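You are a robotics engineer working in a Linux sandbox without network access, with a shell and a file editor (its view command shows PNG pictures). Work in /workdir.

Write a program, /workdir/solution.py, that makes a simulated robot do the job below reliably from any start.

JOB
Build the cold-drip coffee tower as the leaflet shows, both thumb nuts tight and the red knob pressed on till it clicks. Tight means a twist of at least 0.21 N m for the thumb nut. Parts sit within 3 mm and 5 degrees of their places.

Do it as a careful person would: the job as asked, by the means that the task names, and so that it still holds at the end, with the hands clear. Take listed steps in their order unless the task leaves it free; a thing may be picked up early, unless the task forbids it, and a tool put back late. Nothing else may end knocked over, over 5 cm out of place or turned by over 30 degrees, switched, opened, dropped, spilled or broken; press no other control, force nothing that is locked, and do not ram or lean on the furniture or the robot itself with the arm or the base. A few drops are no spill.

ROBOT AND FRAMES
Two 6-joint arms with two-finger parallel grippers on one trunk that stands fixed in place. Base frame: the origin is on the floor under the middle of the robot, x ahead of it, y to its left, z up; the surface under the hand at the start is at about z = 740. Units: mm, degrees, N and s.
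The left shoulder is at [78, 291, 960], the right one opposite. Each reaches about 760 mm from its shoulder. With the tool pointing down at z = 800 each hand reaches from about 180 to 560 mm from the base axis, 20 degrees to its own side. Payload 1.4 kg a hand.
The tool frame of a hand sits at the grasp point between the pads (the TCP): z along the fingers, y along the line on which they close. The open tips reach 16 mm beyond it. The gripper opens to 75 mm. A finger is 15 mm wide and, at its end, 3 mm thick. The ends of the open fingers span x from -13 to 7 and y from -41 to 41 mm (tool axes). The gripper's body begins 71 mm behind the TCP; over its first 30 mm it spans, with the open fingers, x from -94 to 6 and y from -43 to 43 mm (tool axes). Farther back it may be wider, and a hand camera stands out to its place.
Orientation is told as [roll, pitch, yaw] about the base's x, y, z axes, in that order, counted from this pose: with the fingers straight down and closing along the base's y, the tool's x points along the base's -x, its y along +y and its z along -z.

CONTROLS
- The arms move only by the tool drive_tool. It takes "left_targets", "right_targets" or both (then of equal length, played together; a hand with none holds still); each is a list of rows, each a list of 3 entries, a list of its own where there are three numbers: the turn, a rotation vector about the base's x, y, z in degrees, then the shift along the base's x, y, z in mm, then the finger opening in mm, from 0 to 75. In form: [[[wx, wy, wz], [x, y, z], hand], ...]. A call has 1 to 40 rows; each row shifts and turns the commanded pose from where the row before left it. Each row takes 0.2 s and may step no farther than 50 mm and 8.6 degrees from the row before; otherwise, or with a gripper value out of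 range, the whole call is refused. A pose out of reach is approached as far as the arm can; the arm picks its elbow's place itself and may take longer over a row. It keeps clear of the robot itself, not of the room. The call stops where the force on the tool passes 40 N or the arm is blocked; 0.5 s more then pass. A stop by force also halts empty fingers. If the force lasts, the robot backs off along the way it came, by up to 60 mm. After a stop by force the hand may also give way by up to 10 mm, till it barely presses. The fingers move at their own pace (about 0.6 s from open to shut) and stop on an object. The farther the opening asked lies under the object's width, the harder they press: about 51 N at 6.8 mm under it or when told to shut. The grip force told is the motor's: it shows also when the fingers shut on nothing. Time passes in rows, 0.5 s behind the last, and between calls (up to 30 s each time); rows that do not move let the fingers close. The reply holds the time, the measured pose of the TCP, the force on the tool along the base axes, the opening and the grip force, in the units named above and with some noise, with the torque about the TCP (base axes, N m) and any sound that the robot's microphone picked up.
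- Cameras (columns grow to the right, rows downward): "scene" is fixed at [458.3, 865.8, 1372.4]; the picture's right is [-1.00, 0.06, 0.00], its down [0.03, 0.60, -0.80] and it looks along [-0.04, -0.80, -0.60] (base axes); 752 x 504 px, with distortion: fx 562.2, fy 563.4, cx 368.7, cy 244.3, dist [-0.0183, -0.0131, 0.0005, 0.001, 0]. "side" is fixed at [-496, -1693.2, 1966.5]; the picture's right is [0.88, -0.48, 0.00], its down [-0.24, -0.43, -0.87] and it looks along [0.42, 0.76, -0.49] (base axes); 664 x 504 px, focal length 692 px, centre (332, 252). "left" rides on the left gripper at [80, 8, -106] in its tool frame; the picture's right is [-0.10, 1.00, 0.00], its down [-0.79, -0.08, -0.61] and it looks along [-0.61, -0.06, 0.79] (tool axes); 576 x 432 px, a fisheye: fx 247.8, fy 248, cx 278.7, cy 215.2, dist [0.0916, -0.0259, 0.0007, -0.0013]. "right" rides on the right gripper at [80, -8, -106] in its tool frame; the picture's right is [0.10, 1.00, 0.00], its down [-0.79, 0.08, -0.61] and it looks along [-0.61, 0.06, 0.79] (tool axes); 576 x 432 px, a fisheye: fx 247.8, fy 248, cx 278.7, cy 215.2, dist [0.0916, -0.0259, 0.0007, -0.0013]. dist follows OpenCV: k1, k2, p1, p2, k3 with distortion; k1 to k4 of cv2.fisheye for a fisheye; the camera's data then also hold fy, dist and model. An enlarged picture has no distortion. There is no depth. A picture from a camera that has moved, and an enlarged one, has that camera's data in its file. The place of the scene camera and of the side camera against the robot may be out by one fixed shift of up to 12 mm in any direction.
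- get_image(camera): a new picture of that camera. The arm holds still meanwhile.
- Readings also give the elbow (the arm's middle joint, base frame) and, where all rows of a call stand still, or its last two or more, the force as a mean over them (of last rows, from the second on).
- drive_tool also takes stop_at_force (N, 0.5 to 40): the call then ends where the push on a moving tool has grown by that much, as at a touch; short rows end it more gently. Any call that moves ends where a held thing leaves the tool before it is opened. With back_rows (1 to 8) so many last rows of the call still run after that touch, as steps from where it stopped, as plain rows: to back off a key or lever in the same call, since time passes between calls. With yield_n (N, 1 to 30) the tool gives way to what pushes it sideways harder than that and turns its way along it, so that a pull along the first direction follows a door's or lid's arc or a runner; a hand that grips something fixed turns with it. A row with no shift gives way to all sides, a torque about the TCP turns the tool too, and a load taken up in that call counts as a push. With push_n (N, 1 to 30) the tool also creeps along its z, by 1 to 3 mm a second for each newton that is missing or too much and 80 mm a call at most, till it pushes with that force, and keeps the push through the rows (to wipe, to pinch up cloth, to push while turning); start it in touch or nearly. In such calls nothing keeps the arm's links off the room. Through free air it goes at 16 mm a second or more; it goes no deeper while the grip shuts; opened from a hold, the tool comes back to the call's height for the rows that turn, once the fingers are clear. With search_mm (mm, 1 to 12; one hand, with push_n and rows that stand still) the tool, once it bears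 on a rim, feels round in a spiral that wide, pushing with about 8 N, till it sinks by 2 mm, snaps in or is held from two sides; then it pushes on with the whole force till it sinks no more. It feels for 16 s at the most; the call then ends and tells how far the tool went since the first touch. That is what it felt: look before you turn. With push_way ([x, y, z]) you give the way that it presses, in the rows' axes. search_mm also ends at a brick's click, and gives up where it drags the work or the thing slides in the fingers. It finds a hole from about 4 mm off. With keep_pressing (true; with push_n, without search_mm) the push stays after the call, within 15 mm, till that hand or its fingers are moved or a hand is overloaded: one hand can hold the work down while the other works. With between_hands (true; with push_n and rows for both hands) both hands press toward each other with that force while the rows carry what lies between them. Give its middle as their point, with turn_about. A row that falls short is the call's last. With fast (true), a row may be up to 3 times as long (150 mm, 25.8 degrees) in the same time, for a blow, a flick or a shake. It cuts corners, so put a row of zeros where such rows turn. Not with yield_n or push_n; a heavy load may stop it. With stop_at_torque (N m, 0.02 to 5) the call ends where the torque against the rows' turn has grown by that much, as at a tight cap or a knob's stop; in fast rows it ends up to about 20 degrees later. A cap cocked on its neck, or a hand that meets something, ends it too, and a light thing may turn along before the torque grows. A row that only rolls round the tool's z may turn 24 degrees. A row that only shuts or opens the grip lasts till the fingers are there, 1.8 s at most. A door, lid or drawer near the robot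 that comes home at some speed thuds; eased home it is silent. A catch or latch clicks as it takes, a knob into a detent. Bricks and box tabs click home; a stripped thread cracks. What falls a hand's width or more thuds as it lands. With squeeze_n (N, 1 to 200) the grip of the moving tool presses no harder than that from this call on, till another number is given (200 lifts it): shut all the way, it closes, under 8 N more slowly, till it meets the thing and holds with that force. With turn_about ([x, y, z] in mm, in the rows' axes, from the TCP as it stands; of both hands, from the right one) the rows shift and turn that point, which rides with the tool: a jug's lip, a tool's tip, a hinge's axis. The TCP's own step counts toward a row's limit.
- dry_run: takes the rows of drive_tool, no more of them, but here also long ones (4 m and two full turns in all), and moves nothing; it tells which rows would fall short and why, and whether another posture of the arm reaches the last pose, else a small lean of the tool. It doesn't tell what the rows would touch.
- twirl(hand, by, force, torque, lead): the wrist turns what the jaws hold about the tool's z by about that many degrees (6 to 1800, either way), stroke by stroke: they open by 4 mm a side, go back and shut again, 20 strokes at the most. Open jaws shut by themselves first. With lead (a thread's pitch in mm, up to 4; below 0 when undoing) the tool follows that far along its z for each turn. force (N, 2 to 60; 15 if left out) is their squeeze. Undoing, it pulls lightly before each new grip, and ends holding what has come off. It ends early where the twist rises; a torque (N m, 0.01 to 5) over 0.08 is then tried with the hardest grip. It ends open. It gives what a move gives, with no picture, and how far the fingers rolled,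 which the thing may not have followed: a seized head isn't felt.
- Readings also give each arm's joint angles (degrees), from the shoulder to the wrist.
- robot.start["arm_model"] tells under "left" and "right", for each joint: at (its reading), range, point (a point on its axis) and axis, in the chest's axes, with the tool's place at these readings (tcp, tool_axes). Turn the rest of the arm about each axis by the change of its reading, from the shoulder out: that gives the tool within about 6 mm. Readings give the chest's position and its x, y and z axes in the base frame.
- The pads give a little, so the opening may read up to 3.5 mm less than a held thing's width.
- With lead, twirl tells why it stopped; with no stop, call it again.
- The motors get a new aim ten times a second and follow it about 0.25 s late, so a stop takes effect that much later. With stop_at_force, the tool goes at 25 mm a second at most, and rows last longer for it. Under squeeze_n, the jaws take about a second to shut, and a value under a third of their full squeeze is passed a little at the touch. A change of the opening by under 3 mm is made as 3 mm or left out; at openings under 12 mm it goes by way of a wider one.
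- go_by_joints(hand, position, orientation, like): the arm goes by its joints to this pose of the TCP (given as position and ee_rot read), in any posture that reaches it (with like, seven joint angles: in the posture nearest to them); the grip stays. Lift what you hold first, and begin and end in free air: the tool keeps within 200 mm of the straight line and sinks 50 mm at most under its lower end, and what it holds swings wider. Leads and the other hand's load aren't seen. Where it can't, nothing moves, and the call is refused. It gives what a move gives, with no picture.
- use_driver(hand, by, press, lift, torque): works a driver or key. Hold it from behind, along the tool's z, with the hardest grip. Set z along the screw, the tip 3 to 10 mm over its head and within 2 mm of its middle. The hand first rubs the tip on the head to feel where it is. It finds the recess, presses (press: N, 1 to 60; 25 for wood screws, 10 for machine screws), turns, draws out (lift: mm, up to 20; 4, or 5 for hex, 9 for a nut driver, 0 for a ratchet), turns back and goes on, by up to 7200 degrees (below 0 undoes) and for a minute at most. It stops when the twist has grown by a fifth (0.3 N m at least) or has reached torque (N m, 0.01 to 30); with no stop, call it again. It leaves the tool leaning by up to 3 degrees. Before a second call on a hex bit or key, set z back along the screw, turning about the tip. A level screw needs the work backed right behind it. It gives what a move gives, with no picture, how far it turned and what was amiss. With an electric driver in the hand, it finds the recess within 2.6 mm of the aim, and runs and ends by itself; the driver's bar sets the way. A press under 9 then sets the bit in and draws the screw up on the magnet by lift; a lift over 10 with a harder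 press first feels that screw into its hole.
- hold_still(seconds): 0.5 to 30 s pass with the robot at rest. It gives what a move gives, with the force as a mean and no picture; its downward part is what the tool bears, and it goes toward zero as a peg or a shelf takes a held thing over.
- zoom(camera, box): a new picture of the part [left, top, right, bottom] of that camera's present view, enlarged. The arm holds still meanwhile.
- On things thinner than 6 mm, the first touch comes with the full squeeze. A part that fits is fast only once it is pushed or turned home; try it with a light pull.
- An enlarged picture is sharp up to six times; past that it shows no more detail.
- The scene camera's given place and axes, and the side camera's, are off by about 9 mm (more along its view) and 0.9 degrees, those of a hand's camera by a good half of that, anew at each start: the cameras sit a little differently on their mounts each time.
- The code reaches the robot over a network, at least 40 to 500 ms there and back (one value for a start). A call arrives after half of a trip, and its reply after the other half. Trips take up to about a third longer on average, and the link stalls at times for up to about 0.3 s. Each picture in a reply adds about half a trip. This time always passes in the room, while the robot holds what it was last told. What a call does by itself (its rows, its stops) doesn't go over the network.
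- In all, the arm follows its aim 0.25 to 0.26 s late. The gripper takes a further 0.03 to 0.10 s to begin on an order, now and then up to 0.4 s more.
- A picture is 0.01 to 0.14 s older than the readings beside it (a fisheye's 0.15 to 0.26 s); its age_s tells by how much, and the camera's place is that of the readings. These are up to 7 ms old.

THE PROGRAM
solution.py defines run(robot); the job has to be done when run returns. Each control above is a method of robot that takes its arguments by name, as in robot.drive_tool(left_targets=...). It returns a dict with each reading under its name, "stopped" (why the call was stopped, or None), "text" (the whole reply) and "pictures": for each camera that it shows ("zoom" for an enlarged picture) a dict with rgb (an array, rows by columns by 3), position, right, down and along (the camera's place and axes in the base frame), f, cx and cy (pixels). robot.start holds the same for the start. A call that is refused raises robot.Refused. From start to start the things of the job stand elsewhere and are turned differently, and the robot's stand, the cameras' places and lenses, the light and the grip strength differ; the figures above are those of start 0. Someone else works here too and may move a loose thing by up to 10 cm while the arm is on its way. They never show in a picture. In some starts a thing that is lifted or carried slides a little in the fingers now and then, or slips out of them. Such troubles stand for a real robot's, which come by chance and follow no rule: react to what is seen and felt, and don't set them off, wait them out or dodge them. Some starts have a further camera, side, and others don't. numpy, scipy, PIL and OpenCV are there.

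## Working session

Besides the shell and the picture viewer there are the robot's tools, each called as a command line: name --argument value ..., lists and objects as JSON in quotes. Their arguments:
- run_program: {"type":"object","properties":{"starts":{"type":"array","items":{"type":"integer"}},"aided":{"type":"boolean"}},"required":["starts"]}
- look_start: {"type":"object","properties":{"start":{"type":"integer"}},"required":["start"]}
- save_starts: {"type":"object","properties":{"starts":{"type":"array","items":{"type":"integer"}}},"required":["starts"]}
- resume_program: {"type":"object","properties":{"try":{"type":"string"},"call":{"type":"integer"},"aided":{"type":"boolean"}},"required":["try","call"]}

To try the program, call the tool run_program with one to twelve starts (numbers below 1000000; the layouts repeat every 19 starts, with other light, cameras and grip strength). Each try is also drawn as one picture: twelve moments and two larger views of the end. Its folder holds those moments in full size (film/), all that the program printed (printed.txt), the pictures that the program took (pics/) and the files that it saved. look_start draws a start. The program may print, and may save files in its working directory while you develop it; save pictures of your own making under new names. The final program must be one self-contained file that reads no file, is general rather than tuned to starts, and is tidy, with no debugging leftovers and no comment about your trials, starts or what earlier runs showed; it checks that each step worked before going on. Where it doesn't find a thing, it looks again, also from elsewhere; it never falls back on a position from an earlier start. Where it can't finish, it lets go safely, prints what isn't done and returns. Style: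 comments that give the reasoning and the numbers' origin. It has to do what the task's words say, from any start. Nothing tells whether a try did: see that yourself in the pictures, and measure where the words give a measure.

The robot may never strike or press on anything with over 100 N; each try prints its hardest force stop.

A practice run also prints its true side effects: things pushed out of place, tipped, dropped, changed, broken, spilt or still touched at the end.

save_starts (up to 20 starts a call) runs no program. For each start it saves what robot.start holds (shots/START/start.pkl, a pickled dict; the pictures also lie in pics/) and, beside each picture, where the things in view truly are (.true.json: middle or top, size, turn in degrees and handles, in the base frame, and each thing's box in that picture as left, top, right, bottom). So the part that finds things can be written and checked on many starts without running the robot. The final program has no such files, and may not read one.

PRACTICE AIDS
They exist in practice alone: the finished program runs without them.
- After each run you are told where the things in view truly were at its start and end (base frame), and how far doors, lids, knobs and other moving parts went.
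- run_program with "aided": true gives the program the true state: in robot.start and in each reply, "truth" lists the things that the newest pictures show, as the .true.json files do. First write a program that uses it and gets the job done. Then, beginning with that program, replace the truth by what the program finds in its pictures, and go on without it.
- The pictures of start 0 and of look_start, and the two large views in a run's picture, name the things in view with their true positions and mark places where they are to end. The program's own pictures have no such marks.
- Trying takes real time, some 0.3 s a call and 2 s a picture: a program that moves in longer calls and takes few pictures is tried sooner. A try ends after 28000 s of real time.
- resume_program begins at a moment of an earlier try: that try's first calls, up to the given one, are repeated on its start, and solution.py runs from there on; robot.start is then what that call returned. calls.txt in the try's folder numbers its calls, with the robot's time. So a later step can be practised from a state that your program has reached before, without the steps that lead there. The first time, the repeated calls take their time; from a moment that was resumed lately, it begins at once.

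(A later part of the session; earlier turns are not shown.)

View /workdir/pics/c1022.png

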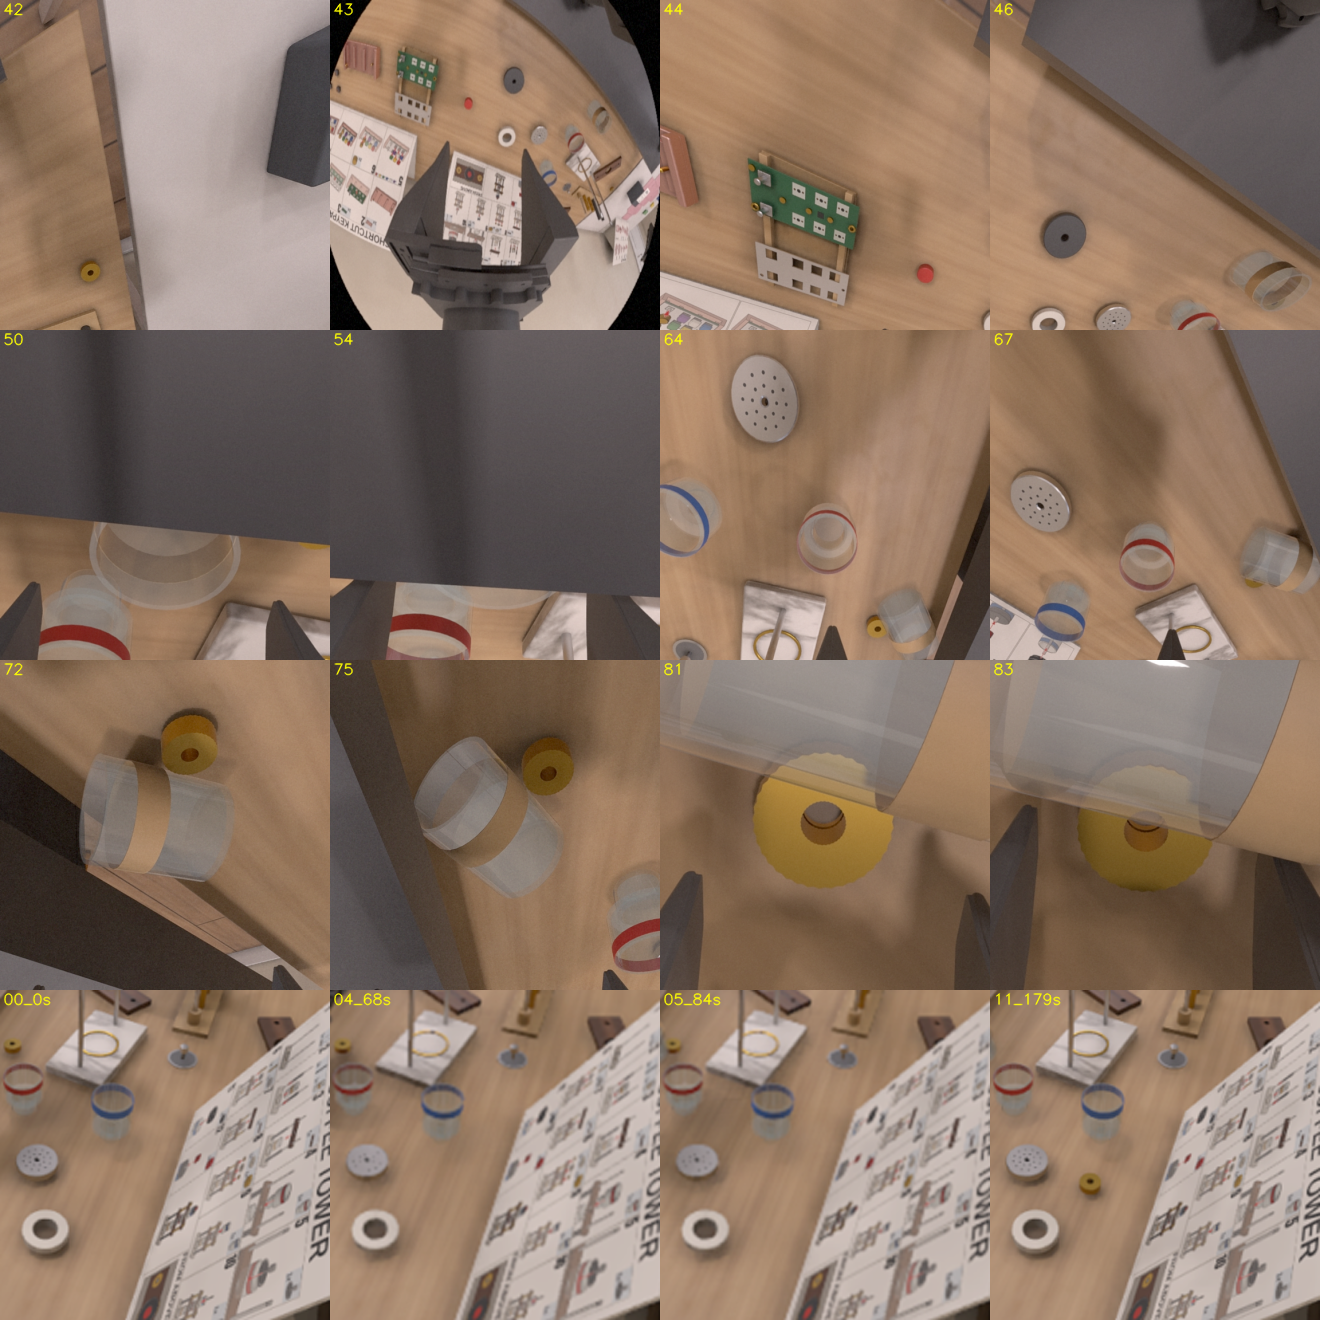

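```bash
cd /workdir && for d in runs/*; do s=${d##*start}; if [ $((s % 19)) -eq $((1022 % 19)) ]; then echo "== $d $(tail -1 $d/calls.txt)"; grep -i -E "mishap|Stopped" $d/printed.txt | head -5 | cut -c1-160; fi; done; ls dev/src; wc -l dev/src/*; grep -n -i "platform" solution.py | cut -c1-170
```

```text
== runs/014_start15 35 20.7 s zoom
== runs/037_start15 269 401.4 s drive_tool
Stopped: the base is not at its site. Not done: long 2, long 1, carafe, shelf 1, cup, mesh, short 2, short 1, disc, shelf 2, collar, nut 1, nut 2, reservoir, va
== runs/038_start15 493 703.9 s zoom
== runs/039_start15 1228 2161.0 s drive_tool
== runs/044_start1003 1216 2217.7 s drive_tool
== runs/047_start205 107 228.5 s drive_tool
== runs/047_start72 291 630.0 s zoom
== runs/048_start205 139 303.3 s zoom
== runs/050_start91 1272 2564.4 s drive_tool
== runs/055_start110 138 339.9 s zoom
== runs/056_start110 180 388.0 s zoom
== runs/057_start1022 83 178.7 s drive_tool
Beginning the step again after a mishap: the carafe slipped out of the fingers.
Beginning the step again after a mishap: the carafe is out of reach.
Beginning the step again after a mishap: the carafe is out of reach.
Beginning the step again after a mishap: the carafe is out of reach.
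Stopped: the carafe is out of reach. Not done: long 2, long 1, carafe, shelf 1, cup, mesh, short 2, short 1, disc, shelf 2, collar, nut 1, nut 2, reservoir, val
00_head.py
10_geometry.py
20_shapes.py
30_chain.py
40_vision.py
45_search.py
50_arm.py
60_room.py
65_survey.py
70_plan.py
72_looking.py
75_hands.py
80_tower.py
    20 dev/src/00_head.py
   186 dev/src/10_geometry.py
   207 dev/src/20_shapes.py
   202 dev/src/30_chain.py
   180 dev/src/40_vision.py
   165 dev/src/45_search.py
   163 dev/src/50_arm.py
   286 dev/src/60_room.py
   165 dev/src/65_survey.py
   300 dev/src/70_plan.py
   261 dev/src/72_looking.py
   294 dev/src/75_hands.py
   515 dev/src/80_tower.py
  2944 total
392:# The platform that the arms stand on, in the base frame, as measured in the fixed cameras' pictures.
393:PLATFORM = Hull(rectangle(-110, 160, -440, 440, 780, 860))
1231:        # The robot's platform, mast and arm columns, with most of the 20 mm that its controller keeps from them.
1332:        A view that is only planned keeps well clear of the platform.
1336:        solids.append((PLATFORM, np.eye(4), 14 if planned else 2))
```

```bash
cd /workdir && grep -n "^def \|^class \|^    def " solution.py | cut -c1-150
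```

```text
18:class Trouble(Exception):
27:def rot(vector):
31:def rotvec(R):
39:def frame(*axes):
45:def pose(place=(0, 0, 0), R=None):
53:def upright(x, y, yaw=0, z=TABLE):
57:def inverse(T):
61:def carry(T, points):
65:def carry_balls(T, balls):
70:def nudged(T, twist):
75:def twist_between(A, B):
80:def shifted(T, shift):
84:def raised(T, height):
88:def gap(A, B):
94:def between(A, B, step, turn):
100:def unit(vector):
104:def yaw_of(T):
108:def lean_of(T):
112:def wrapped(angle, period=360):
119:def attitude(heading, tilt):
124:def rectangle(x0, x1, y0, y1, *heights):
128:def ring(radius, z, x=0.0, count=12):
133:def slab_distance(size, T, points):
139:class Hull:
142:    def __init__(self, corners):
146:    def skin(self, step):
156:    def distance(self, points):
160:    def hides(self, points, eye, swell):
170:class Tube:
173:    def __init__(self, bore, radius, z0, z1, x=0.0):
177:    def hides(self, points, eye, swell):
188:    def outline(self, eye):
198:    def balls(self):
215:class Shape:
218:    def __init__(self, tubes=(), circles=(), underside=(), lines=(), slab=None, rounding=0, feet=0, glass=(),
242:    def resting(self, lean, spin=0):
252:    def shown(self, T):
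256:    def slab_lines(self, eye):
265:    def edges(self, eye, step):
281:    def hides(self, points, eye, swell):
288:def cap(spigot, bore):
295:def vessel(neck, shoulder, height, band, leans, circles=()):
307:def spacer(height):
376:def fingers_shape(opening):
396:def hand_solids(opening, camera=True):
403:def skin_of(hull, step):
407:def hand_balls(opening, step=14):
412:def hand_gap(opening, balls):
423:class Chain:
431:    def __init__(self, model, chest):
445:    def angles(self, T):
459:    def joints(self, angles):
466:    def tool(self, angles):
471:    def balls(self, angles):
480:class Belief:
483:    def __init__(self):
486:    def add(self, sigma):
492:    def loosen(self, slot, sigma):
495:    def fade(self, slot, keep, sigma):
503:    def slopes(self, function, slots):
512:    def update(self, slopes, information, pull):
521:class Frame:
524:    def __init__(self, belief):
528:    def put(self, parent, rest, sigma):
532:    def relative(self, mean=None):
535:    def pose(self, mean=None):
538:    def slots(self):
542:class Body(Frame):
545:    def __init__(self, belief, name):
550:    def __str__(self):
553:    def put(self, parent, rest, sigma):
557:    def lose(self):
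562:    def root(self):
566:    def fallen(self):
569:    def posture(self):
574:    def footing(self):
585:    def balls(self, T=None):
588:    def middle(self):
591:    def distance(self, points):
598:    def doubt(self, shift, turn, rise=0.0, tip=0.0):
603:    def doubt_grip(self, shift, turn):
611:    def bounds(self, margin):
625:class Lens:
628:    def __init__(self, picture):
634:    def pixels(self, points):
642:    def shows(self, points, border=4):
649:def camera_pose(picture):
653:class Camera(Frame):
656:    def __init__(self, arm, picture):
661:    def box(self, points):
673:def sample(image, pixels, mode=cv2.INTER_LINEAR):
678:def blurred(image, sigma):
682:def doubled(normals):
688:def edge_field(image, faint):
695:class View:
700:    def __init__(self, camera, picture, reads):
705:    def image(self):
710:    def softened(self, blur):
713:    def draw(self, T, points, ways):
721:    def agreement(self, pixels, normals, blur):
726:    def search(self, pixels, normals, motion, cov):
749:    def nearest_edges(self, pixels, normals, sigma):
764:    def fit(self, T, cov, points, ways):
827:def tint(colour):
831:def wood_tint(view):
838:def likeness(tints, expected, spread):
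842:class Search:
847:    def __init__(self, kinds, x0=140, x1=780, y0=-660, y1=660):
853:    def kernel(self, radius):
861:    def add(self, view):
903:    def score(self, kind):
908:    def candidates(self, kind, allowed=True, count=5):
917:    def rack(self, allowed=True):
929:    def best_pose(self, shape, poses, blur=3):
942:    def stand(self, shape, x, y):
948:    def leaflet(self):
969:class Arm:
981:    def __init__(self, cell, side):
994:    def note(self, reply):
1001:    def note_pose(self, read):
1006:    def error(self, angles, mean):
1009:    def footing(self, mean):
1013:    def tool(self, angles, mean=None):
1017:    def pose(self, mean=None):
1020:    def slots(self):
1023:    def doubt(self, shift, turn):
1027:    def holds(self):
1031:    def placing(self, place, heading):
1039:    def solve(self, T):
1045:    def leeway(self, angles):
1049:    def rows(self, path):
1058:    def line(self, T, step=25):
1062:    def go(self, T, step=25, rest=2, **options):
1065:    def trust(self):
1069:    def settle(self, T, within=1.5, tries=3):
1078:    def aside(self, shift, point):
1087:    def nudge(self, shift, point=None, **options):
1092:    def wriggle(self, shift, point, sway, turn):
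1104:    def jaws(self, opening, **options):
1108:    def vantage(self, target, heading, dip, distance):
1117:    def bearing(self, point):
1121:    def balls(self, T=None, opening=None):
1133:class Room:
1136:    def __init__(self, arm, ignore=(), alone=False):
1145:    def clearance(self, T, opening=None, load=None):
1160:    def rate(self, poses, opening=None, load=None):
1166:    def route(self, goal, margin):
1214:def ball_gap(these, those):
1222:class Cell:
1225:    def __init__(self, robot):
1235:    def other(self, arm):
1238:    def things(self):
1242:    def rename(self, body, name):
1248:    def tower(self):
1252:    def on_top(self, points, margin=0):
1259:    def call(self, control, **arguments):
1267:    def drive(self, paths, rest=2, **options):
1288:    def travel(self, arm, T, margin=18):
1311:    def picture(self, arm, box=None):
1320:    def closeup(self, arm, points):
1324:    def recall(self, reads):
1329:    def hidden(self, points, eye, owner, but=None, planned=False):
1349:    def compare(self, view, body, riders=()):
1373:    def measure(self, view, body, least=0.6, most=5.0, riders=()):
1381:    def remeasure(self, view, body, doubts, least, riders=()):
1406:def balls_hide(balls, points, eye):
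1424:def calibrate_fingers(cell, arm):
1432:def tour(cell):
1447:def calibrate_arms(cell, views):
1477:def credit(cell, body, views):
1490:def identify(cell, body, search, views, allowed):
1510:def identify_rack(cell, search, views, allowed):
1524:def furnish(cell, foot, left):
1542:def find_all(cell, views):
1560:def survey(cell):
1582:class Grip(collections.namedtuple("Grip", "tilt tip pad width offset turn", defaults=((0, 0), None))):
1589:    def tool(self, part, heading):
1595:    def lifted(self, T, height):
1604:    def headings(self, part):
1610:def grips(tilts, *rest):
1652:def usual_grips(body):
1656:def fallen_grips(body):
1667:def gaping(grip):
1672:def stance(room, grip, part, rise, opening, headings=None):
1702:def lift_of(body, grip):
1709:class Planner:
1712:    def __init__(self, cell, body):
1716:    def stance(self, room, grip, part, rise):
1723:    def best(self, start, goal, rise=None):
1736:def second_holds(grip, in_hand, body):
1754:def meeting(giver):
1783:def tower_gap(site, points):
1788:def free_spots(cell, body, near, avoid):
1808:def fetch_plan(planner, avoid, finish):
1822:def base_way(cell):
1848:def rod_holds(cell, way):
1884:def park(arm):
1894:def bring(arm, T, *later):
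1905:def watch(arm, points, busy=(), first=None, distances=(210, 280, 360), dips=(12, 28, 45), blocked=1):
1933:def look(cell, points, **ranges):
1942:def confirm(arm, body, doubt=3):
1948:def measure_held(view, body, doubt):
1954:def grounds(cell, body, view, centre, reach, pitch):
1973:def blank_known(cell, view):
1980:    def paint(T, points, radius, weight):
1995:def sightings(cell, body, view, centre, reach, pitch, slanted=False):
2007:    def drawn(T, points):
2010:    def rate(T):
2037:def slanting(body):
2041:def suppose(body, T, shift):
2048:def tip_agrees(cell, views, rod, may_hide):
2064:def examine(cell, body, T):
2085:    def rating(T):
2113:def seek(cell, body):
2146:def grasp(arm, body, grip, hold, way):
2148:    def off(distance):
2151:    def give_up(reason):
2190:def take(arm, body, grip, heading, footing=None):
2201:def check_grip(arm):
2207:def release(arm, parent, rest, sigma, rise):
2216:def set_down(arm, goal, heading):
2220:    def over(height):
2237:def put_aside(arm):
2248:def lay_down(arm):
2267:def hand_over(giver):
2290:def pick_up(cell, body):
2316:def relocate(cell, body, avoid=(), finish=None):
2326:def make_room(cell, body):
2341:def at_site(cell):
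2346:def skim(cell, holds):
2364:def move_base(cell):
2375:    def both(poses, **options):
2380:    def behind(T):
2384:    def confirm_base(doubt):
2425:def measure_tower(cell, view, but=None):
2438:class Fitting:
2444:    def __init__(self, arm, heading):
2450:    def withdraw(self):
2456:    def axis(self, height):
2461:    def place(self, height):
2465:    def tool(self, height):
2468:    def foot(self):
2471:    def height(self):
2474:    def frame(self, gate, wide=True):
2480:    def inspect(self, gate, doubt=0.7):
2493:    def centre(self, target):
2501:    def square(self, gate):
2511:    def enter(self, gate):
2536:    def lower(self, height):
2557:    def busy(self):
2561:    def post(self, gate, busy):
2567:    def pass_gates(self):
2576:    def has_slid(self):
2588:    def seat(self):
2596:    def rest(self):
2600:    def let_go(self):
2605:    def find(self):
2624:    def in_place(self):
2628:    def done(self):
2631:    def regrip(self):
2640:    def complete(self):
2655:class Screwing(Fitting):
2666:    def __init__(self, arm, heading):
2682:    def hand(self, heading, height):
2685:    def sweep(self, start, end, press=(0, 0, 0), rest=3):
2693:    def go_back(self, end, turned):
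2710:    def tight(self):
2714:    def stroke(self, squeeze, step, patience):
2743:    def seat(self):
2759:    def let_go(self):
2764:class Pressing(Fitting):
2770:    def __init__(self, arm, heading):
2774:    def done(self):
2778:    def seat(self):
2793:def way_onto(cell, name):
2799:def mount_plan(cell, name):
2815:def fetch(cell, name):
2833:def mount(cell, name):
2852:def free_hands(cell):
2862:def tidy(cell, name):
2878:def carry_out(cell, name):
2892:def clear_away(arm):
2906:def run(robot):
```

```bash
cd /workdir && sed -n 1575,1822p solution.py
```

```text
    cell.recall(reads)


# ---------------------------------------------------------------------------
# Choosing arm and grip
# ---------------------------------------------------------------------------

class Grip(collections.namedtuple("Grip", "tilt tip pad width offset turn", defaults=((0, 0), None))):
    """A way to hold a standing part between level jaws. The hand leans along with a part that leans.

    The fingertips are tip mm over its foot and the pad point (tool axes) is on its axis, or
    offset from it along and across the heading. A turn ties the heading to the part's own.
    """

    def tool(self, part, heading):
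        R = attitude(heading, self.tilt)
        place = rot((0, 0, heading)) @ (*self.offset, 0) - R @ self.pad
        place[2] = self.tip - min(R[2] @ (6, 0, 16), R[2] @ (-5, 0, 16))
        return part @ upright(0, 0, -yaw_of(part), 0) @ pose(place, R)

    def lifted(self, T, height):
        """The tool pose T, so much higher.

        A hand that leans back rises along its fingers, away from the robot; one with slanting jaws along its pads.
        """
        if self.tilt < 0 and T[2, 2] < -0.8:
            return shifted(T, height * T[:3, 2] / T[2, 2])
        return shifted(T, height * unit((0, 0, 1) - T[:3, 1] * T[2, 1] * (abs(T[2, 1]) > 0.1)))

    def headings(self, part):
        if self.turn is None:
            return np.arange(-135, 136, 15)
        return wrapped(yaw_of(part) + self.turn + np.array([0, 180]))


def grips(tilts, *rest):
    return [Grip(tilt, *rest) for tilt in tilts]


# Grips in order of preference. Tilting the hand lengthens its reach, and the camera under it sets
# the limit. A long spacer needs 65 degrees for the hand to pass beside the rod; at 27 the hand just
# fits between the rods over a shelf; a nut is turned about the upright hand's axis.
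TIPS, PADS = (1.5, 0, 12), (-3, 0, 3)       # pad points for flat parts and for tall ones
GRIPS = {
    "long": grips((68, 74), 73, PADS, 18),
    "short": grips((45, 35, 55, 25, 68), 45, PADS, 18),
    "carafe": grips((25, 15), 60, PADS, 56),
    "cup": grips((45, 55, 35), 44, PADS, 56),
    "reservoir": grips((45, 55, 35, 25), 52, PADS, 56),
    "mesh": grips((24, 32), 19, TIPS, 13),
    "disc": grips((35, 42), 8.5, TIPS, 56),
    "collar": grips((30, 40, 15), 8.5, TIPS, 56),
    "lid": grips((32, 42), 8.5, TIPS, 56),
    "valve": grips((45, 55, 35), 77, (-1, 0, 7), 8),
    "knob": grips((25, 35, 42), 3, TIPS, 24),
    "nut": grips((0,), 4.5, (0, 0, 12), 28),
    "shelf": grips((27,), 2.5, TIPS, 56, (0, 0), 0),
}
# Further grips that only serve to bring a part within reach: flat ones for far parts, and ones that
# lean back for parts close to the robot. A shelf can also be held between its middle hole and one end.
ANY_TILT = (20, 5, 42, 48, -10, -22)
FETCH = {
    "long": grips((50, 35, 20), 73, PADS, 18),
    "carafe": grips((40, 55, 65, 0, -15), 55, PADS, 56),
    "cup": grips((20, 5, 65, -15), 44, PADS, 56),
    "reservoir": grips((10, 65, -15), 52, PADS, 56),
    "mesh": grips((45, 10, 55, -10, -22), 19, TIPS, 13),
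    "disc": grips(ANY_TILT, 8.5, TIPS, 56),
    "collar": grips(ANY_TILT, 8.5, TIPS, 56),
    "lid": grips(ANY_TILT, 8.5, TIPS, 56),
    "knob": grips(ANY_TILT, 3, TIPS, 24),
    "nut": grips(ANY_TILT, 4.5, TIPS, 28),
    "shelf": grips(ANY_TILT, 2.5, TIPS, 56, (0, 0), 0) + grips((42,), 2.5, TIPS, 56, (-40, 0), 0)
    + [Grip(tilt, 2.5, TIPS, 62, (0, side * 49), 90) for tilt in ANY_TILT for side in (1, -1)],
}


def usual_grips(body):
    return GRIPS[body.kind] + FETCH.get(body.kind, [])


def fallen_grips(body):
    """Grips across the waist of a part that lies or stands on its head, with the fingertips 7 mm past its middle."""
    waist, lean = body.shape.waist, body.posture()
    middle = carry(body.shape.resting(lean), (0, 0, waist.middle))[2]
    return grips((*ANY_TILT, 32, 55), max(middle - 7, 1), TIPS, 2 * waist.radius, (0, 0), None if lean == 180 else 0)


Plan = collections.namedtuple("Plan", "score arm grip take give")       # take and give are headings
STANDOFF = pose((0, 0, -105))       # from so far back along its fingers one hand closes in on the other


def gaping(grip):
    """The opening with which to come down over a part: 9 mm a side, where the gripper has as much."""
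    return min(OPEN, grip.width + 18)


def stance(room, grip, part, rise, opening, headings=None):
    """The best heading from which to hold a part at this pose and on its way up by rise, with its score.

    Gaps count up to 14 mm. The lowest pose is rated 4 mm up, as the fingertips are meant to come that
    close to what the part stands on. The highest needs 7 mm, as the hand gets there before it has looked.
    Postures near a joint's limit or with a bent wrist count less.
    """
    arm, options = room.arm, []
    heights = np.linspace(4, rise, int(rise / 35) + 2)
    for heading in headings or grip.headings(part):
        poses = [grip.lifted(grip.tool(part, heading), height) for height in heights]
        angles = np.array([arm.solve(T) for T in (poses[0], poses[-1])])
        leeway = min(map(arm.leeway, angles))
        if leeway > 2:
            ease = -30 / leeway - np.abs(angles[:, 4]).max() / 25 - np.abs(angles[:, 5]).max() / 90
            options.append((ease, heading, poses))
    best = (-np.inf, None)
    for ease, heading, poses in sorted(options, key=lambda option: -option[0]):
        if ease + 14 < best[0]:
            break
        gaps = []
        for T in poses:
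            gaps.append(min(room.clearance(T, opening), 14))
            if gaps[-1] < (7 if T is poses[-1] else 0.5):
                break
        else:
            best = max(best, (ease + (np.mean(gaps) + min(gaps)) / 2, heading))
    return best


def lift_of(body, grip):
    """How far over its grip the hand waits, and lifts the part: the fingertips clear its top by 25 mm."""
    if body.fallen():       # the fingertips go some 7 mm past its middle
        return (body.middle() - body.footing()[:3, 3])[2] + 32
    return max(body.shape.height - grip.tip, 10) + 25


class Planner:
    """Rates the ways to take one part from pose to pose, with the other arm thought out of the way."""

    def __init__(self, cell, body):
        self.cell, self.body, self.known = cell, body, {}
        self.rooms = [Room(arm, [body], alone=True) for arm in cell.arms]

    def stance(self, room, grip, part, rise):
        key = (room.arm.side, grip, part.tobytes(), rise)
            opening = grip.width + 6 if rise else gaping(grip)
            self.known[key] = stance(room, grip, part, rise or lift_of(self.body, grip), opening)

    def best(self, start, goal, rise=None):
        """The best plan, or None. A rise is given for a place on the tower, and limits the grips."""
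        plans, choice = [], GRIPS[self.body.kind] if rise else usual_grips(self.body)
        for room, (rank, grip) in itertools.product(self.rooms, enumerate(choice)):
            taking, take = self.stance(room, grip, start, None)
            if take is not None:
                giving, give = self.stance(room, grip, goal, rise)
                if give is not None:
                    crossing = max(0, -room.arm.sign * start[1, 3], -room.arm.sign * goal[1, 3]) / 100
                    plans.append(Plan(taking + giving - 0.3 * rank - crossing, room.arm, grip, take, give))
        return max(plans, key=lambda plan: plan.score, default=None)


def second_holds(grip, in_hand, body):
    """How the other hand can take a part that is held so: as score, grip and its tool pose in the part's axes."""
    holds, own = [], hand_balls(grip.width, 6)
    for (rank, other), spin in itertools.product(enumerate(usual_grips(body)), range(0, 360, 15)):
        hold = other.tool(np.eye(4), spin)
        T, gaps = in_hand @ hold, [8]
        # The other hand comes in open, and this one leaves open, each along its own fingers.
        for coming, leaving in ((0, 0), (12, 0), (30, 0), (60, 0), (0, 1), (0, 12), (0, 30)):
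            between_hands = inverse(T @ pose((0, 0, -coming))) @ pose((0, 0, -leaving))
            balls = carry_balls(between_hands, hand_balls(grip.width + 8, 6) if leaving else own)
            gaps.append(hand_gap(other.width if leaving else gaping(other), balls))
            if gaps[-1] < 2:
                break
        else:
            holds.append((min(gaps) - 0.2 * rank, other, hold))
    return sorted(holds, key=lambda each: -each[0])[:25]


def meeting(giver):
    """A low place over free ground for both hands to meet, or None.

    It is told by the giver's tool pose, the taker's grip and its hold.
    """
    cell, body, taker = giver.cell, giver.held, giver.cell.other(giver)
    holds, options = second_holds(giver.grip, body.relative(), body), []
    # Only about one in 200 of these places, headings, tilts and rolls suits both arms.
    draws = cell.chance.uniform((340, -250, 850, -120, 0, -120), (570, 250, 1080, 15, 115, 120), (3000, 6))
    for x, y, z, heading, tilt, roll in draws:
        T = pose((x, y, z), attitude(giver.sign * heading, tilt) @ rot((0, 0, roll)))
        leeway = giver.leeway(giver.solve(T))
        if leeway > 10 and tower_gap(cell.site, T[:2, 3]) > 40:
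            for score, grip, hold in holds:
                least = min(leeway, taker.leeway(taker.chain.angles(T @ body.relative() @ hold)[0]))
                if least > 12:
                    options.append((score - 60 / least - z / 60, T, grip, hold))
    for _, T, grip, hold in sorted(options, key=lambda option: -option[0]):
        taking = T @ body.relative() @ hold
        rooms = [Room(arm, [body], alone=True) for arm in (giver, taker)]
        rooms[0].balls = np.vstack([rooms[0].balls, taker.chain.balls(taker.chain.angles(taking)[0])])
        if all(room.rate([at, at @ STANDOFF]) > 15 for room, at in zip(rooms, (T, taking))):
            room, waiting = rooms[1], taking @ STANDOFF
            room.balls = np.vstack([room.balls, giver.balls(T), body.balls(T @ body.relative())])
            if room.clearance(waiting) > 6 and room.route(taker.solve(waiting), 18):
                return T, grip, hold
    return None


def tower_gap(site, points):
    """How far points of the table lie outside the ground that the tower and the low hands round it need."""
    return slab_distance((190, 150), site, points + (20, 0))


def free_spots(cell, body, near, avoid):
    """Poses on the top with room for the body and the fingers round it, roomy ones by the point near first.

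    None is on the tower's ground, or within 20 mm of the base at a pose in avoid.
    """
    grid = np.stack(np.meshgrid(np.arange(240, 581, 20.0), np.arange(-460, 461, 20.0)), axis=-1).reshape(-1, 2)
    others = [other for other in cell.things()
              if other is not body and other.parent is None and other.kind != "leaflet"]
    spots = []
    for yaw in (90, 60, 120, 30, 150, 0) if body.shape.slab else (0,):
        points = grid[:, None] + carry(upright(0, 0, yaw), body.shape.balls[:, :3])[:, :2]
        room = np.min([other.distance(points).min(axis=1) for other in others], axis=0)
        free = (room > 14) & (tower_gap(cell.site, points) > 10).all(axis=1) & cell.on_top(points, 20).all(axis=1)
        for T in avoid:
            free &= (slab_distance(SHAPES["base"].slab, T, points) > 20).all(axis=1)
        cost = np.linalg.norm((grid - near) / (1, 1.5), axis=1) - 3 * np.minimum(room, 45)
        spots += [(cost[i], upright(*grid[i], yaw)) for i in np.flatnonzero(free)]
    return [T for _, T in sorted(spots, key=lambda spot: spot[0])]


def fetch_plan(planner, avoid, finish):
    """A plan and a goal to bring the body to a free spot; finish, if given, has to find a plan from there."""
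    start, rated = planner.body.pose(), []
    near = (420, 0 if finish else np.clip(start[1, 3], -200, 200))
    for order, goal in enumerate(free_spots(planner.cell, planner.body, near, avoid)[:300]):
        onward = finish(goal) if finish else Plan(0, *[None] * 4)
        plan = onward and planner.best(start, goal)
        if plan:
            rated.append((plan.score + onward.score - 0.1 * order, plan, goal))
            if len(rated) == 8:
                break
    return max(rated, key=lambda each: each[0], default=(0, None, None))[1:]


def base_way(cell):
```

```bash
cd /workdir && sed -n 2140,2345p solution.py; sed -n 1325,1404p solution.py; sed -n 1880,1953p solution.py
```

```text
SQUEEZE = 40    # N; ample for parts of 100 g at most
HARDEST = 200   # lifts the limit on the squeeze
GUARD = 14      # N; a careful move ends at this push, which is just over the joints' friction


def grasp(arm, body, grip, hold, way):
    """Close in on a part and grip it. hold is the tool's pose in the part's axes, and way leads there from the hand."""
    def off(distance):
        return shifted(body.pose() @ hold, -distance * unit(way))

    def give_up(reason):
        arm.jaws(gaping(grip))
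        arm.trust()
        arm.go(start)
        if not isinstance(body.parent, Arm):
            body.lose()
        raise Trouble(reason)

    start, planned = arm.pose(), body.pose()
    arm.jaws(gaping(grip))
    if not confirm(arm, body):
        give_up(f"the {body} is not where it was")
    if gap(planned, body.pose())[0] > 20:
        raise Trouble(f"the {body} has been moved")
    arm.settle(off(np.linalg.norm(way)), within=3)
    arm.trust()
    stopped = arm.go(off(8), stop_at_force=GUARD)["stopped"]
    # A free hand droops by a centimetre and then settles within 5 mm. One that stays farther off rests on something.
    if stopped or not confirm(arm, body, 1) or gap(arm.pose(), off(8))[0] > 20 or arm.settle(off(8)) > 7:
        give_up(f"the fingers did not get round the {body}")
    for _ in range(3):
        miss = off(0)[:3, 3] - arm.pose()[:3, 3]
        if np.linalg.norm(miss) < 1.2:
            break
        arm.nudge(miss)
    # One camera may miss the height of a lying valve rod by its whole thickness, so the fingers feel for the top.
    if body.kind == "valve" and grip.tip < 2 and arm.force[2] < 6:
        arm.nudge((0, 0, -10), stop_at_force=GUARD)
    slip = twist_between(arm.pose(), off(0))
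    arm.grip = grip
    arm.jaws(0, squeeze_n=SQUEEZE)
    if not arm.holds():
        give_up(f"the fingers did not close well on the {body}")
    # The jaws centre the part and square it, so only the error in the plane of the pads remains.
    arm.held = body
    body.put(arm, nudged(np.eye(4), slip * (1, 0, 1, 0, 1, 0)) @ inverse(hold), [0.25, 0.25, 0.25, 0.4, 0.4, 0.4])
    body.doubt_grip(1, 1.5)


def take(arm, body, grip, heading, footing=None):
    """Grip a part from above and lift it clear. A grip that is meant for a fallen part goes by a footing."""
    T, lift = grip.tool(body.pose() if footing is None else footing, heading), lift_of(body, grip)
    hold = inverse(body.pose()) @ T
    arm.opening = min(arm.opening, gaping(grip))        # the room at the part was rated for no wider a hand
    bring(arm, grip.lifted(T, lift), T)
    grasp(arm, body, grip, hold, (T - grip.lifted(T, lift))[:3, 3])
    arm.trust()
    arm.go(grip.lifted(arm.pose(), lift), step=10)


def check_grip(arm):
    """Measure how the carried part now lies in the fingers."""
    if not measure_held(arm.cell.closeup(arm, arm.held.bounds(15)), arm.held, 3):
        raise Trouble(f"the {arm.held} is not as it should be in the fingers")


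def release(arm, parent, rest, sigma, rise):
    """Open by a little, leave the part at this rest, and lift the hand off the way it came down."""
    body, arm.held = arm.held, None
    arm.jaws(min(OPEN, arm.grip.width + (4 if body.kind == "carafe" else 7)))      # the rods leave little room
    body.put(parent, rest, sigma)
    arm.trust()
    arm.go(arm.grip.lifted(arm.pose(), rise), step=10, rest=0)


def set_down(arm, goal, heading):
    """Stand the held part on the table."""
    body, lift = arm.held, lift_of(arm.held, arm.grip)

    def over(height):
        return arm.grip.lifted(arm.placing(goal, heading), height)

    bring(arm, over(lift), over(0))
    measure_held(arm.cell.closeup(arm, body.bounds(15)), body, 3)
    arm.settle(over(lift), within=3)
    arm.trust()
    if not arm.go(over(8), step=12, stop_at_force=GUARD)["stopped"]:
        arm.settle(over(8))
        arm.nudge((0, 0, -11), stop_at_force=6)
    T = body.pose()
    release(arm, None, upright(*T[:2, 3], yaw_of(T)), ON_TABLE * 2, lift)
    if not confirm(arm, body):
        body.lose()
        raise Trouble(f"the {body} does not stand where it was put")


def put_aside(arm):
    """Stand the held part on a free spot, where it can be gripped afresh."""
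    body, grip = arm.held, arm.grip
    room = Room(arm, [body], alone=True)
    for goal in free_spots(arm.cell, body, (420, arm.sign * 120), ()):
        heading = stance(room, grip, goal, lift_of(body, grip), gaping(grip))[1]
        if heading is not None:
            return set_down(arm, goal, heading)
    raise Trouble(f"there is no room to put the {body} down")


def lay_down(arm):
    """Put a fallen part down as it was taken, but on a free spot, where there is room for a better hold."""
    body, grip = arm.held, arm.grip._replace(turn=None)
    room = Room(arm, [body], alone=True)
    for spot in free_spots(arm.cell, body, (420, arm.sign * 120), ()):
        heading = stance(room, grip, spot, 60, gaping(grip))[1]
        if heading is not None:
            T = grip.tool(spot, heading)
            balls = body.balls(T @ body.relative())
            if ball_gap(balls, room.balls) > 15:
                T = raised(T, max(TABLE - min(balls[:, 2] - balls[:, 3]), 0))       # it may have slid in the fingers
                bring(arm, raised(T, 60), T)
                arm.settle(raised(T, 60), within=3)
                arm.trust()
                arm.go(raised(T, 2), step=10, stop_at_force=6)
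                release(arm, None, body.pose(), ON_TABLE, 60)
                return body.lose()


def hand_over(giver):
    """Pass the held part to the other hand, which takes it by a usual grip."""
    cell, body, taker = giver.cell, giver.held, giver.cell.other(giver)
    park(taker)
    check_grip(giver)
    if (found := meeting(giver)) is None:
        lay_down(giver)
        raise Trouble(f"the hands find no way to pass the {body}")
    T, grip, hold = found
    bring(giver, T)
    check_grip(giver)
    taker.jaws(gaping(grip))
    taking = body.pose() @ hold
    if not any(cell.travel(taker, taking @ STANDOFF, margin) for margin in (18, 8)):
        raise Trouble(f"the {taker.side} arm finds no way")
    grasp(taker, body, grip, hold, (taking - taking @ STANDOFF)[:3, 3])
    giver.held = None
    giver.jaws(min(OPEN, giver.grip.width + 8))
    giver.trust()
    giver.go(giver.pose() @ STANDOFF, step=8)
    check_grip(taker)


def pick_up(cell, body):
    """Stand a fallen part up by a usual grip, or take it as it lies, so that the other hand can get such a grip.

    A hold nearer to one end leaves more room for the other hand. Where something is in the way, the hand rolls aside.
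    """
    if relocate(cell, body):
        return
    T, waist = body.pose(), body.shape.waist
    for roll in (0, 18, -18, 35, -35):
        choices = []
        for share in (0, 0.25, -0.25):
            options, along = [], share * (waist.z1 - waist.z0)
            footing = nudged(T, (0, 0, along, 0, 0, roll)) @ inverse(T) @ body.footing()
            for arm, grip in itertools.product(cell.arms, fallen_grips(body)):
                room = Room(arm, [body], alone=True)
                for heading in grip.headings(footing):
                    score, _ = stance(room, grip, footing, lift_of(body, grip), gaping(grip), [heading])
                    options += [(score - 4 * abs(share), arm, grip, heading)] * bool(np.isfinite(score))
            for score, arm, grip, heading in sorted(options, key=lambda option: -option[0])[:8]:
                for margin, _, _ in second_holds(grip, inverse(grip.tool(footing, heading)) @ T, body)[:1]:
                    choices.append((score + 1.5 * margin, arm, body, grip, heading, footing))
        if choices:
            return take(*max(choices, key=lambda choice: choice[0])[1:])
    make_room(cell, body)


def relocate(cell, body, avoid=(), finish=None):
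    """Move a part to a free spot. Returns False if there is no way to."""
    plan, goal = fetch_plan(Planner(cell, body), avoid, finish)
    if plan is None:
        return False
    take(plan.arm, body, plan.grip, plan.take)
    set_down(plan.arm, goal, plan.give)
    return True


def make_room(cell, body):
    """For a part that no hand can get at: move a loose one from beside it, the nearest that can be moved."""
    points = body.balls()[:, :2]
    loose = [other for other in cell.things() if other.name in STEPS and other.kind != "valve"
             and other is not body and other not in cell.tower() and not other.fallen()]
    gaps = {other: other.distance(points).min() for other in loose}
    around = [upright(*body.middle()[:2], yaw) for yaw in (0, 60, 120)]     # keeps 100 mm round it free
    if not any(relocate(cell, other, around) for other in sorted(loose, key=gaps.get) if gaps[other] < 70):
        raise Trouble(f"the {body} is out of reach")


# ---------------------------------------------------------------------------
# Bringing the base to its site
# ---------------------------------------------------------------------------

def at_site(cell):
    T = cell.bodies["base"].pose()
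    return (np.abs(T[:2, 3] - cell.site[:2, 3]) < 12).all() and abs(wrapped(yaw_of(T) - yaw_of(cell.site), 180)) < 6


        """Think of the arms as standing where they did for an earlier view."""
        for arm, read in reads.items():
            arm.note_pose(read)

    def hidden(self, points, eye, owner, but=None, planned=False):
        """Which points something hides from the owner's camera. Solids are swollen, as their places are unsure.

        A view that is only planned keeps well clear of the platform.
        """
        solids = [(body.shape, body.pose(), 0.8) for body in self.things() if body is not but
                  and balls_hide(np.r_[body.middle(), body.shape.extent][None], points, eye).any()]
        solids.append((PLATFORM, np.eye(4), 14 if planned else 2))
        hidden = np.zeros(len(points), bool)
        for arm in self.arms:
            T, foreign = arm.pose(), arm is not owner
            if (foreign or not planned) and balls_hide(np.r_[carry(T, (-20, 0, -80)), 150][None], points, eye).any():
                solids += [(hull, T @ pose((0, y, 0)), 1 + 2 * foreign) for hull, y in hand_solids(arm.width, foreign)]
            if foreign:
                hidden |= balls_hide(arm.chain.balls(arm.chain.angles(T)[0]), points, eye)
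        for solid, T, swell in solids:
            back = inverse(T)
            hidden |= solid.hides(carry(back, points), carry(back, eye), swell)
        return hidden

    def compare(self, view, body, riders=()):
        """Fit the body in the view, as one piece with its riders. Returns None if too little can show there."""
        def seen(mean):
            return inverse(view.camera.pose(mean)) @ body.pose(mean)

        self.recall(view.reads)
        T, owner, eye = seen(self.belief.mean), view.camera.parent, view.camera.pose()[:3, 3]
        nearest = min(np.linalg.norm(carry(T, point)) for point in ((0, 0, 0), (0, 0, body.shape.height)))
        step = np.clip(5 * nearest / view.lens.focal[0], 1, 4)      # points about 5 pixels apart
        edges = []
        for part in (body, *riders):
            points, ways = part.shape.shown(part.pose()).edges(carry(inverse(part.pose()), eye), step)
            rest = inverse(body.pose()) @ part.pose()
            keep = view.lens.shows(carry(T @ rest, points))
            if keep.any() and part is not owner.fingers:
                keep[keep] = ~self.hidden(carry(part.pose(), points[keep]), eye, owner, part)
            edges.append((carry(rest, points), ways @ rest[:3, :3].T, keep))
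        points, ways, keep = map(np.concatenate, zip(*edges))
        if keep.sum() < 15:
            return None
        slopes = self.belief.slopes(seen, np.union1d(view.camera.slots(), body.slots()))
        fit = view.fit(T, slopes @ self.belief.cov @ slopes.T, points[keep], ways[keep])
        return Fit(*fit, slopes, keep.mean(), keep.sum())

    def measure(self, view, body, least=0.6, most=5.0, riders=()):
        """Let the belief take the body's fit in the view, if that is good and credible. Returns its quality, or 0."""
        fit = self.compare(view, body, riders) if view else None
        if fit is None or fit.quality < least or fit.surprise > most:
            return 0
        self.belief.update(fit.slopes, fit.information, fit.pull)
        return fit.quality

    def remeasure(self, view, body, doubts, least, riders=()):
        """Measure a thing that may be well off its place, under one doubt after another. Returns whether it was seen.

        A true fit mostly has a quality over 0.75, so the search goes on till then, and the best fit is kept.
        A wide search also finds false fits more easily, so each further doubt has to earn 0.05 more.
        """
        belief = self.belief
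        start = belief.mean.copy()
        best = (least, start, belief.cov.copy())
        for level, doubt in enumerate(doubts):
            doubt()
            wide = belief.cov.copy()
            quality = self.measure(view, body, 0.3, riders=riders)
            if quality and level:       # the edges were drawn for the old place, so a second fit is truer
                belief.cov = wide.copy()
                quality = self.measure(view, body, 0.3, riders=riders)
            if quality - 0.05 * level > best[0]:
                best = (quality - 0.05 * level, belief.mean, belief.cov)
            belief.mean, belief.cov = start.copy(), wide
            if quality > 0.75:
                break
        belief.mean, belief.cov = best[1:]
        return best[0] > least

# ---------------------------------------------------------------------------
# Getting about, and looking
# ---------------------------------------------------------------------------

def park(arm):
    """Take the arm high up on its own side."""
    for margin in (18, 8):
        for x, y, z in ((290, 400, 1040), (260, 450, 1050), (380, 420, 1060), (300, 300, 1100)):
            place = np.array([x, arm.sign * y, z])
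            T = pose(place, attitude(arm.bearing(place), 30))
            if gap(arm.pose(), T)[0] < 30 or (Room(arm).rate([T]) > 15 and arm.cell.travel(arm, T, margin)):
                return


def bring(arm, T, *later):
    """Take the arm to T, slowly if the way is narrow. The other arm makes way for that, and for the later poses."""
    other = arm.cell.other(arm)
    if min(ball_gap(arm.balls(each), other.balls()) for each in (T, *later)) < 15:
        park(other)
    if not arm.cell.travel(arm, T):
        park(other)
        if not any(arm.cell.travel(arm, T, margin) for margin in (18, 10, 5)):
            raise Trouble(f"the {arm.side} arm finds no way")


def watch(arm, points, busy=(), first=None, distances=(210, 280, 360), dips=(12, 28, 45), blocked=1):
    """Take the arm to where its camera has a clear view of the points. Returns whether it got there.

    The other hand will pass through the busy poses. A camera tells little along its line of sight,
    so if a first one looks from a given place, this one should look across that line. At most the
    share blocked of the points may be hidden.
    """
    cell, target = arm.cell, points.mean(axis=0)
    worker, room = cell.other(arm), Room(arm)
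    room.balls = np.vstack([room.balls] + [worker.balls(T) for T in busy])
    poses = [arm.vantage(target, arm.bearing(target) + turn, dip, distance)
             for turn in range(-60, 61, 15) for dip in dips for distance in distances]
    here, options = arm.pose(), []
    for T in [here] * bool(busy) + poses:
        camera = T @ arm.camera.relative()
        eye, angles = camera[:3, 3], arm.solve(T)
        # The fingers fill the view from 30 degrees off the tool's z on.
        local = (target - eye) @ T[:3, :3]
        if arm.leeway(angles) > 6 and -0.5 < local[0] / local[2] < 0.1 and abs(local[1]) < 0.4 * local[2]:
            along = 1 if first is None else unit((target - first)[:2]) @ unit((target - eye)[:2])
            score = 5 * np.sqrt(1.001 - along ** 2) - np.linalg.norm(target - eye) / 70 - abs(angles[4]) / 60
            hidden = cell.hidden(points, eye, arm, planned=True).mean()
            options += [(score - 10 * hidden + 0.7 * (T is here), T)] * bool(hidden <= blocked)
    options = (T for _, T in sorted(options, key=lambda option: -option[0]) if room.clearance(T) > 14)
    options = list(itertools.islice(options, 4))
    return any(T is here or cell.travel(arm, T, margin) for margin in (18, 9) for T in options)


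def look(cell, points, **ranges):
    """An enlarged view of the points by the nearer hand, or else by the other; None if neither gets one."""
    for arm in sorted(cell.arms, key=lambda arm: -arm.sign * points[:, 1].mean()):
        park(cell.other(arm))
        if watch(arm, points, blocked=0.6, **ranges):
            return cell.closeup(arm, points)
    return None


def confirm(arm, body, doubt=3):
    """Measure afresh a thing that the hand is close to. Returns False if it is not about there."""
    doubts = [functools.partial(body.root().doubt, shift, shift / 2) for shift in (doubt, 10)]
    return arm.cell.remeasure(arm.cell.closeup(arm, body.bounds(15)), body, doubts, 0.55)


def measure_held(view, body, doubt):
    """Measure a held part. Carrying lets it slide in the fingers by some millimetres and degrees at times."""
    doubts = [functools.partial(body.doubt_grip, shift, 1.5 * shift) for shift in (doubt, 5, 10)]
    return body.parent.cell.remeasure(view, body, doubts, 0.42)
```

```bash
cd /workdir && ls dev; cat dev/build.py 2>/dev/null | head -60; sed -n 2848,2916p solution.py
```

```text
__pycache__
build.py
c0.py
cal0.pkl
d1.py
d2.py
dim8.py
dims.py
dims2.py
dims3.py
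dims4.py
dims5.py
dims6.py
dims7.py
ed.py
endpics.py
ex.py
exl.py
exlist.pkl
exm.sh
exr.py
exs.py
f1.py
ft.py
g1.py
hooks.py
k0.py
lastpics.py
lay0.pkl
lay1.pkl
lay10.pkl
lay11.pkl
lay12.pkl
lay13.pkl
lay14.pkl
lay15.pkl
lay16.pkl
lay17.pkl
lay18.pkl
lay2.pkl
lay3.pkl
lay4.pkl
lay5.pkl
lay6.pkl
lay7.pkl
lay8.pkl
lay9.pkl
lg.sh
lib.py
lib_a.py
log.txt
m1.py
m2.py
m3.py
m4.py
mock.py
mon.sh
mont.py
mt.py
mt2.py
mv.py
nu.py
o1.py
o2.py
o3.py
p1.py
p2.py
p3.py
p4.py
p5.py
pf.py
pk.py
pk2.py
pk3.py
pv.py
q1.py
q10.py
q11.py
q12.py
q13.py
q14.py
q15.py
q16.py
q17.py
q18.py
q19.py
q2.py
q20.py
q21.py
q22.py
q23.py
q24.py
q25.py
q26.py
q27.py
q28.py
q29.py
q3.py
q30.py
q31.py
q32.py
q4.py
q5.py
q6.py
q7.py
q8.py
q9.py
rp.py
rs.py
sk.py
sol_drop.py
sol_drop2.py
sol_drop3.py
sol_res.py
sol_run.py
sol_spin.py
sol_steps.py
sol_v1.py
sol_v2.py
sol_v3.py
src
src_ctx10
src_ctx11
src_ctx16
src_ctx6
src_ctx8
src_ctx9
src_v1
src_v2
src_v3
sv.py
t1.py
tr.py
v0.py
vc.py
"""build.py: dev/lib.py (with log lines);  build.py final: also solution.py without them"""
import glob,sys,re
src=''.join(open(f).read().rstrip()+'\n\n\n' for f in sorted(glob.glob('/workdir/dev/src/*.py'))).rstrip()+'\n'
open('/workdir/dev/lib.py','w').write('log=checkpoint=lambda *a:None; G={}\n'+src)
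if len(sys.argv)>1:
    out=[l for l in src.split('\n') if not re.match(r'\s*log\(',l) and not l.endswith('# dev')]
    open('/workdir/solution.py','w').write('\n'.join(out))
# ---------------------------------------------------------------------------
# The job
# ---------------------------------------------------------------------------

def free_hands(cell):
    """Stand any held part on the table, the right way up. The valve rod topples easily, so it stays in the hand."""
    for arm in cell.arms:
        if arm.held and arm.grip not in usual_grips(arm.held):
            hand_over(arm)
    for arm in cell.arms:
        if arm.held and arm.held.kind != "valve":
            put_aside(arm)


def tidy(cell, name):
    """Before a step: find what is lost, right what has fallen, and have the bare base at its site."""
    free_hands(cell)
    for body in cell.bodies.values():
        if body.lost:
            seek(cell, body)
        for tries_left in range(6, -1, -1):
            if body.fallen() and (body.kind != "valve" or name == "valve"):
                if not tries_left:
                    raise Trouble(f"the {body} cannot be stood up")
                pick_up(cell, body)
                free_hands(cell)
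    if len(cell.tower()) == 1 and not at_site(cell):
        move_base(cell)


def carry_out(cell, name):
    """Do one step. After a mishap, sort things out and begin it again, unless the same one keeps coming back."""
    mishaps = []
    while True:
        try:
            tidy(cell, name)
            return mount(cell, name)
        except Trouble as trouble:
            mishaps.append(str(trouble))
            if mishaps.count(str(trouble)) == 4 or len(mishaps) == 12 or cell.bodies[name] in cell.tower():
                raise
            print(f"Beginning the step again after a mishap: {trouble}.")


def clear_away(arm):
    """Take the hand out of the way. A part that it still holds is put aside, or at least lowered till it touches."""
    with contextlib.suppress(Trouble):
        if arm.held:
            put_aside(arm)
    with contextlib.suppress(Trouble):
        if arm.held:
            drop = arm.held.middle()[2] - TABLE
            arm.trust()
            arm.go(raised(arm.pose(), -drop), step=5, stop_at_force=6)
            release(arm, None, arm.held.pose(), ON_TABLE, drop)
        park(arm)


def run(robot):
    cell, steps = Cell(robot), list(STEPS)
    try:
        survey(cell)
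        while steps:
            carry_out(cell, steps[0])
            steps.pop(0)
    except Trouble as trouble:
        print(f"Stopped: {trouble}. Not done: {', '.join(steps)}.")
    for arm in cell.arms:
        clear_away(arm)
```

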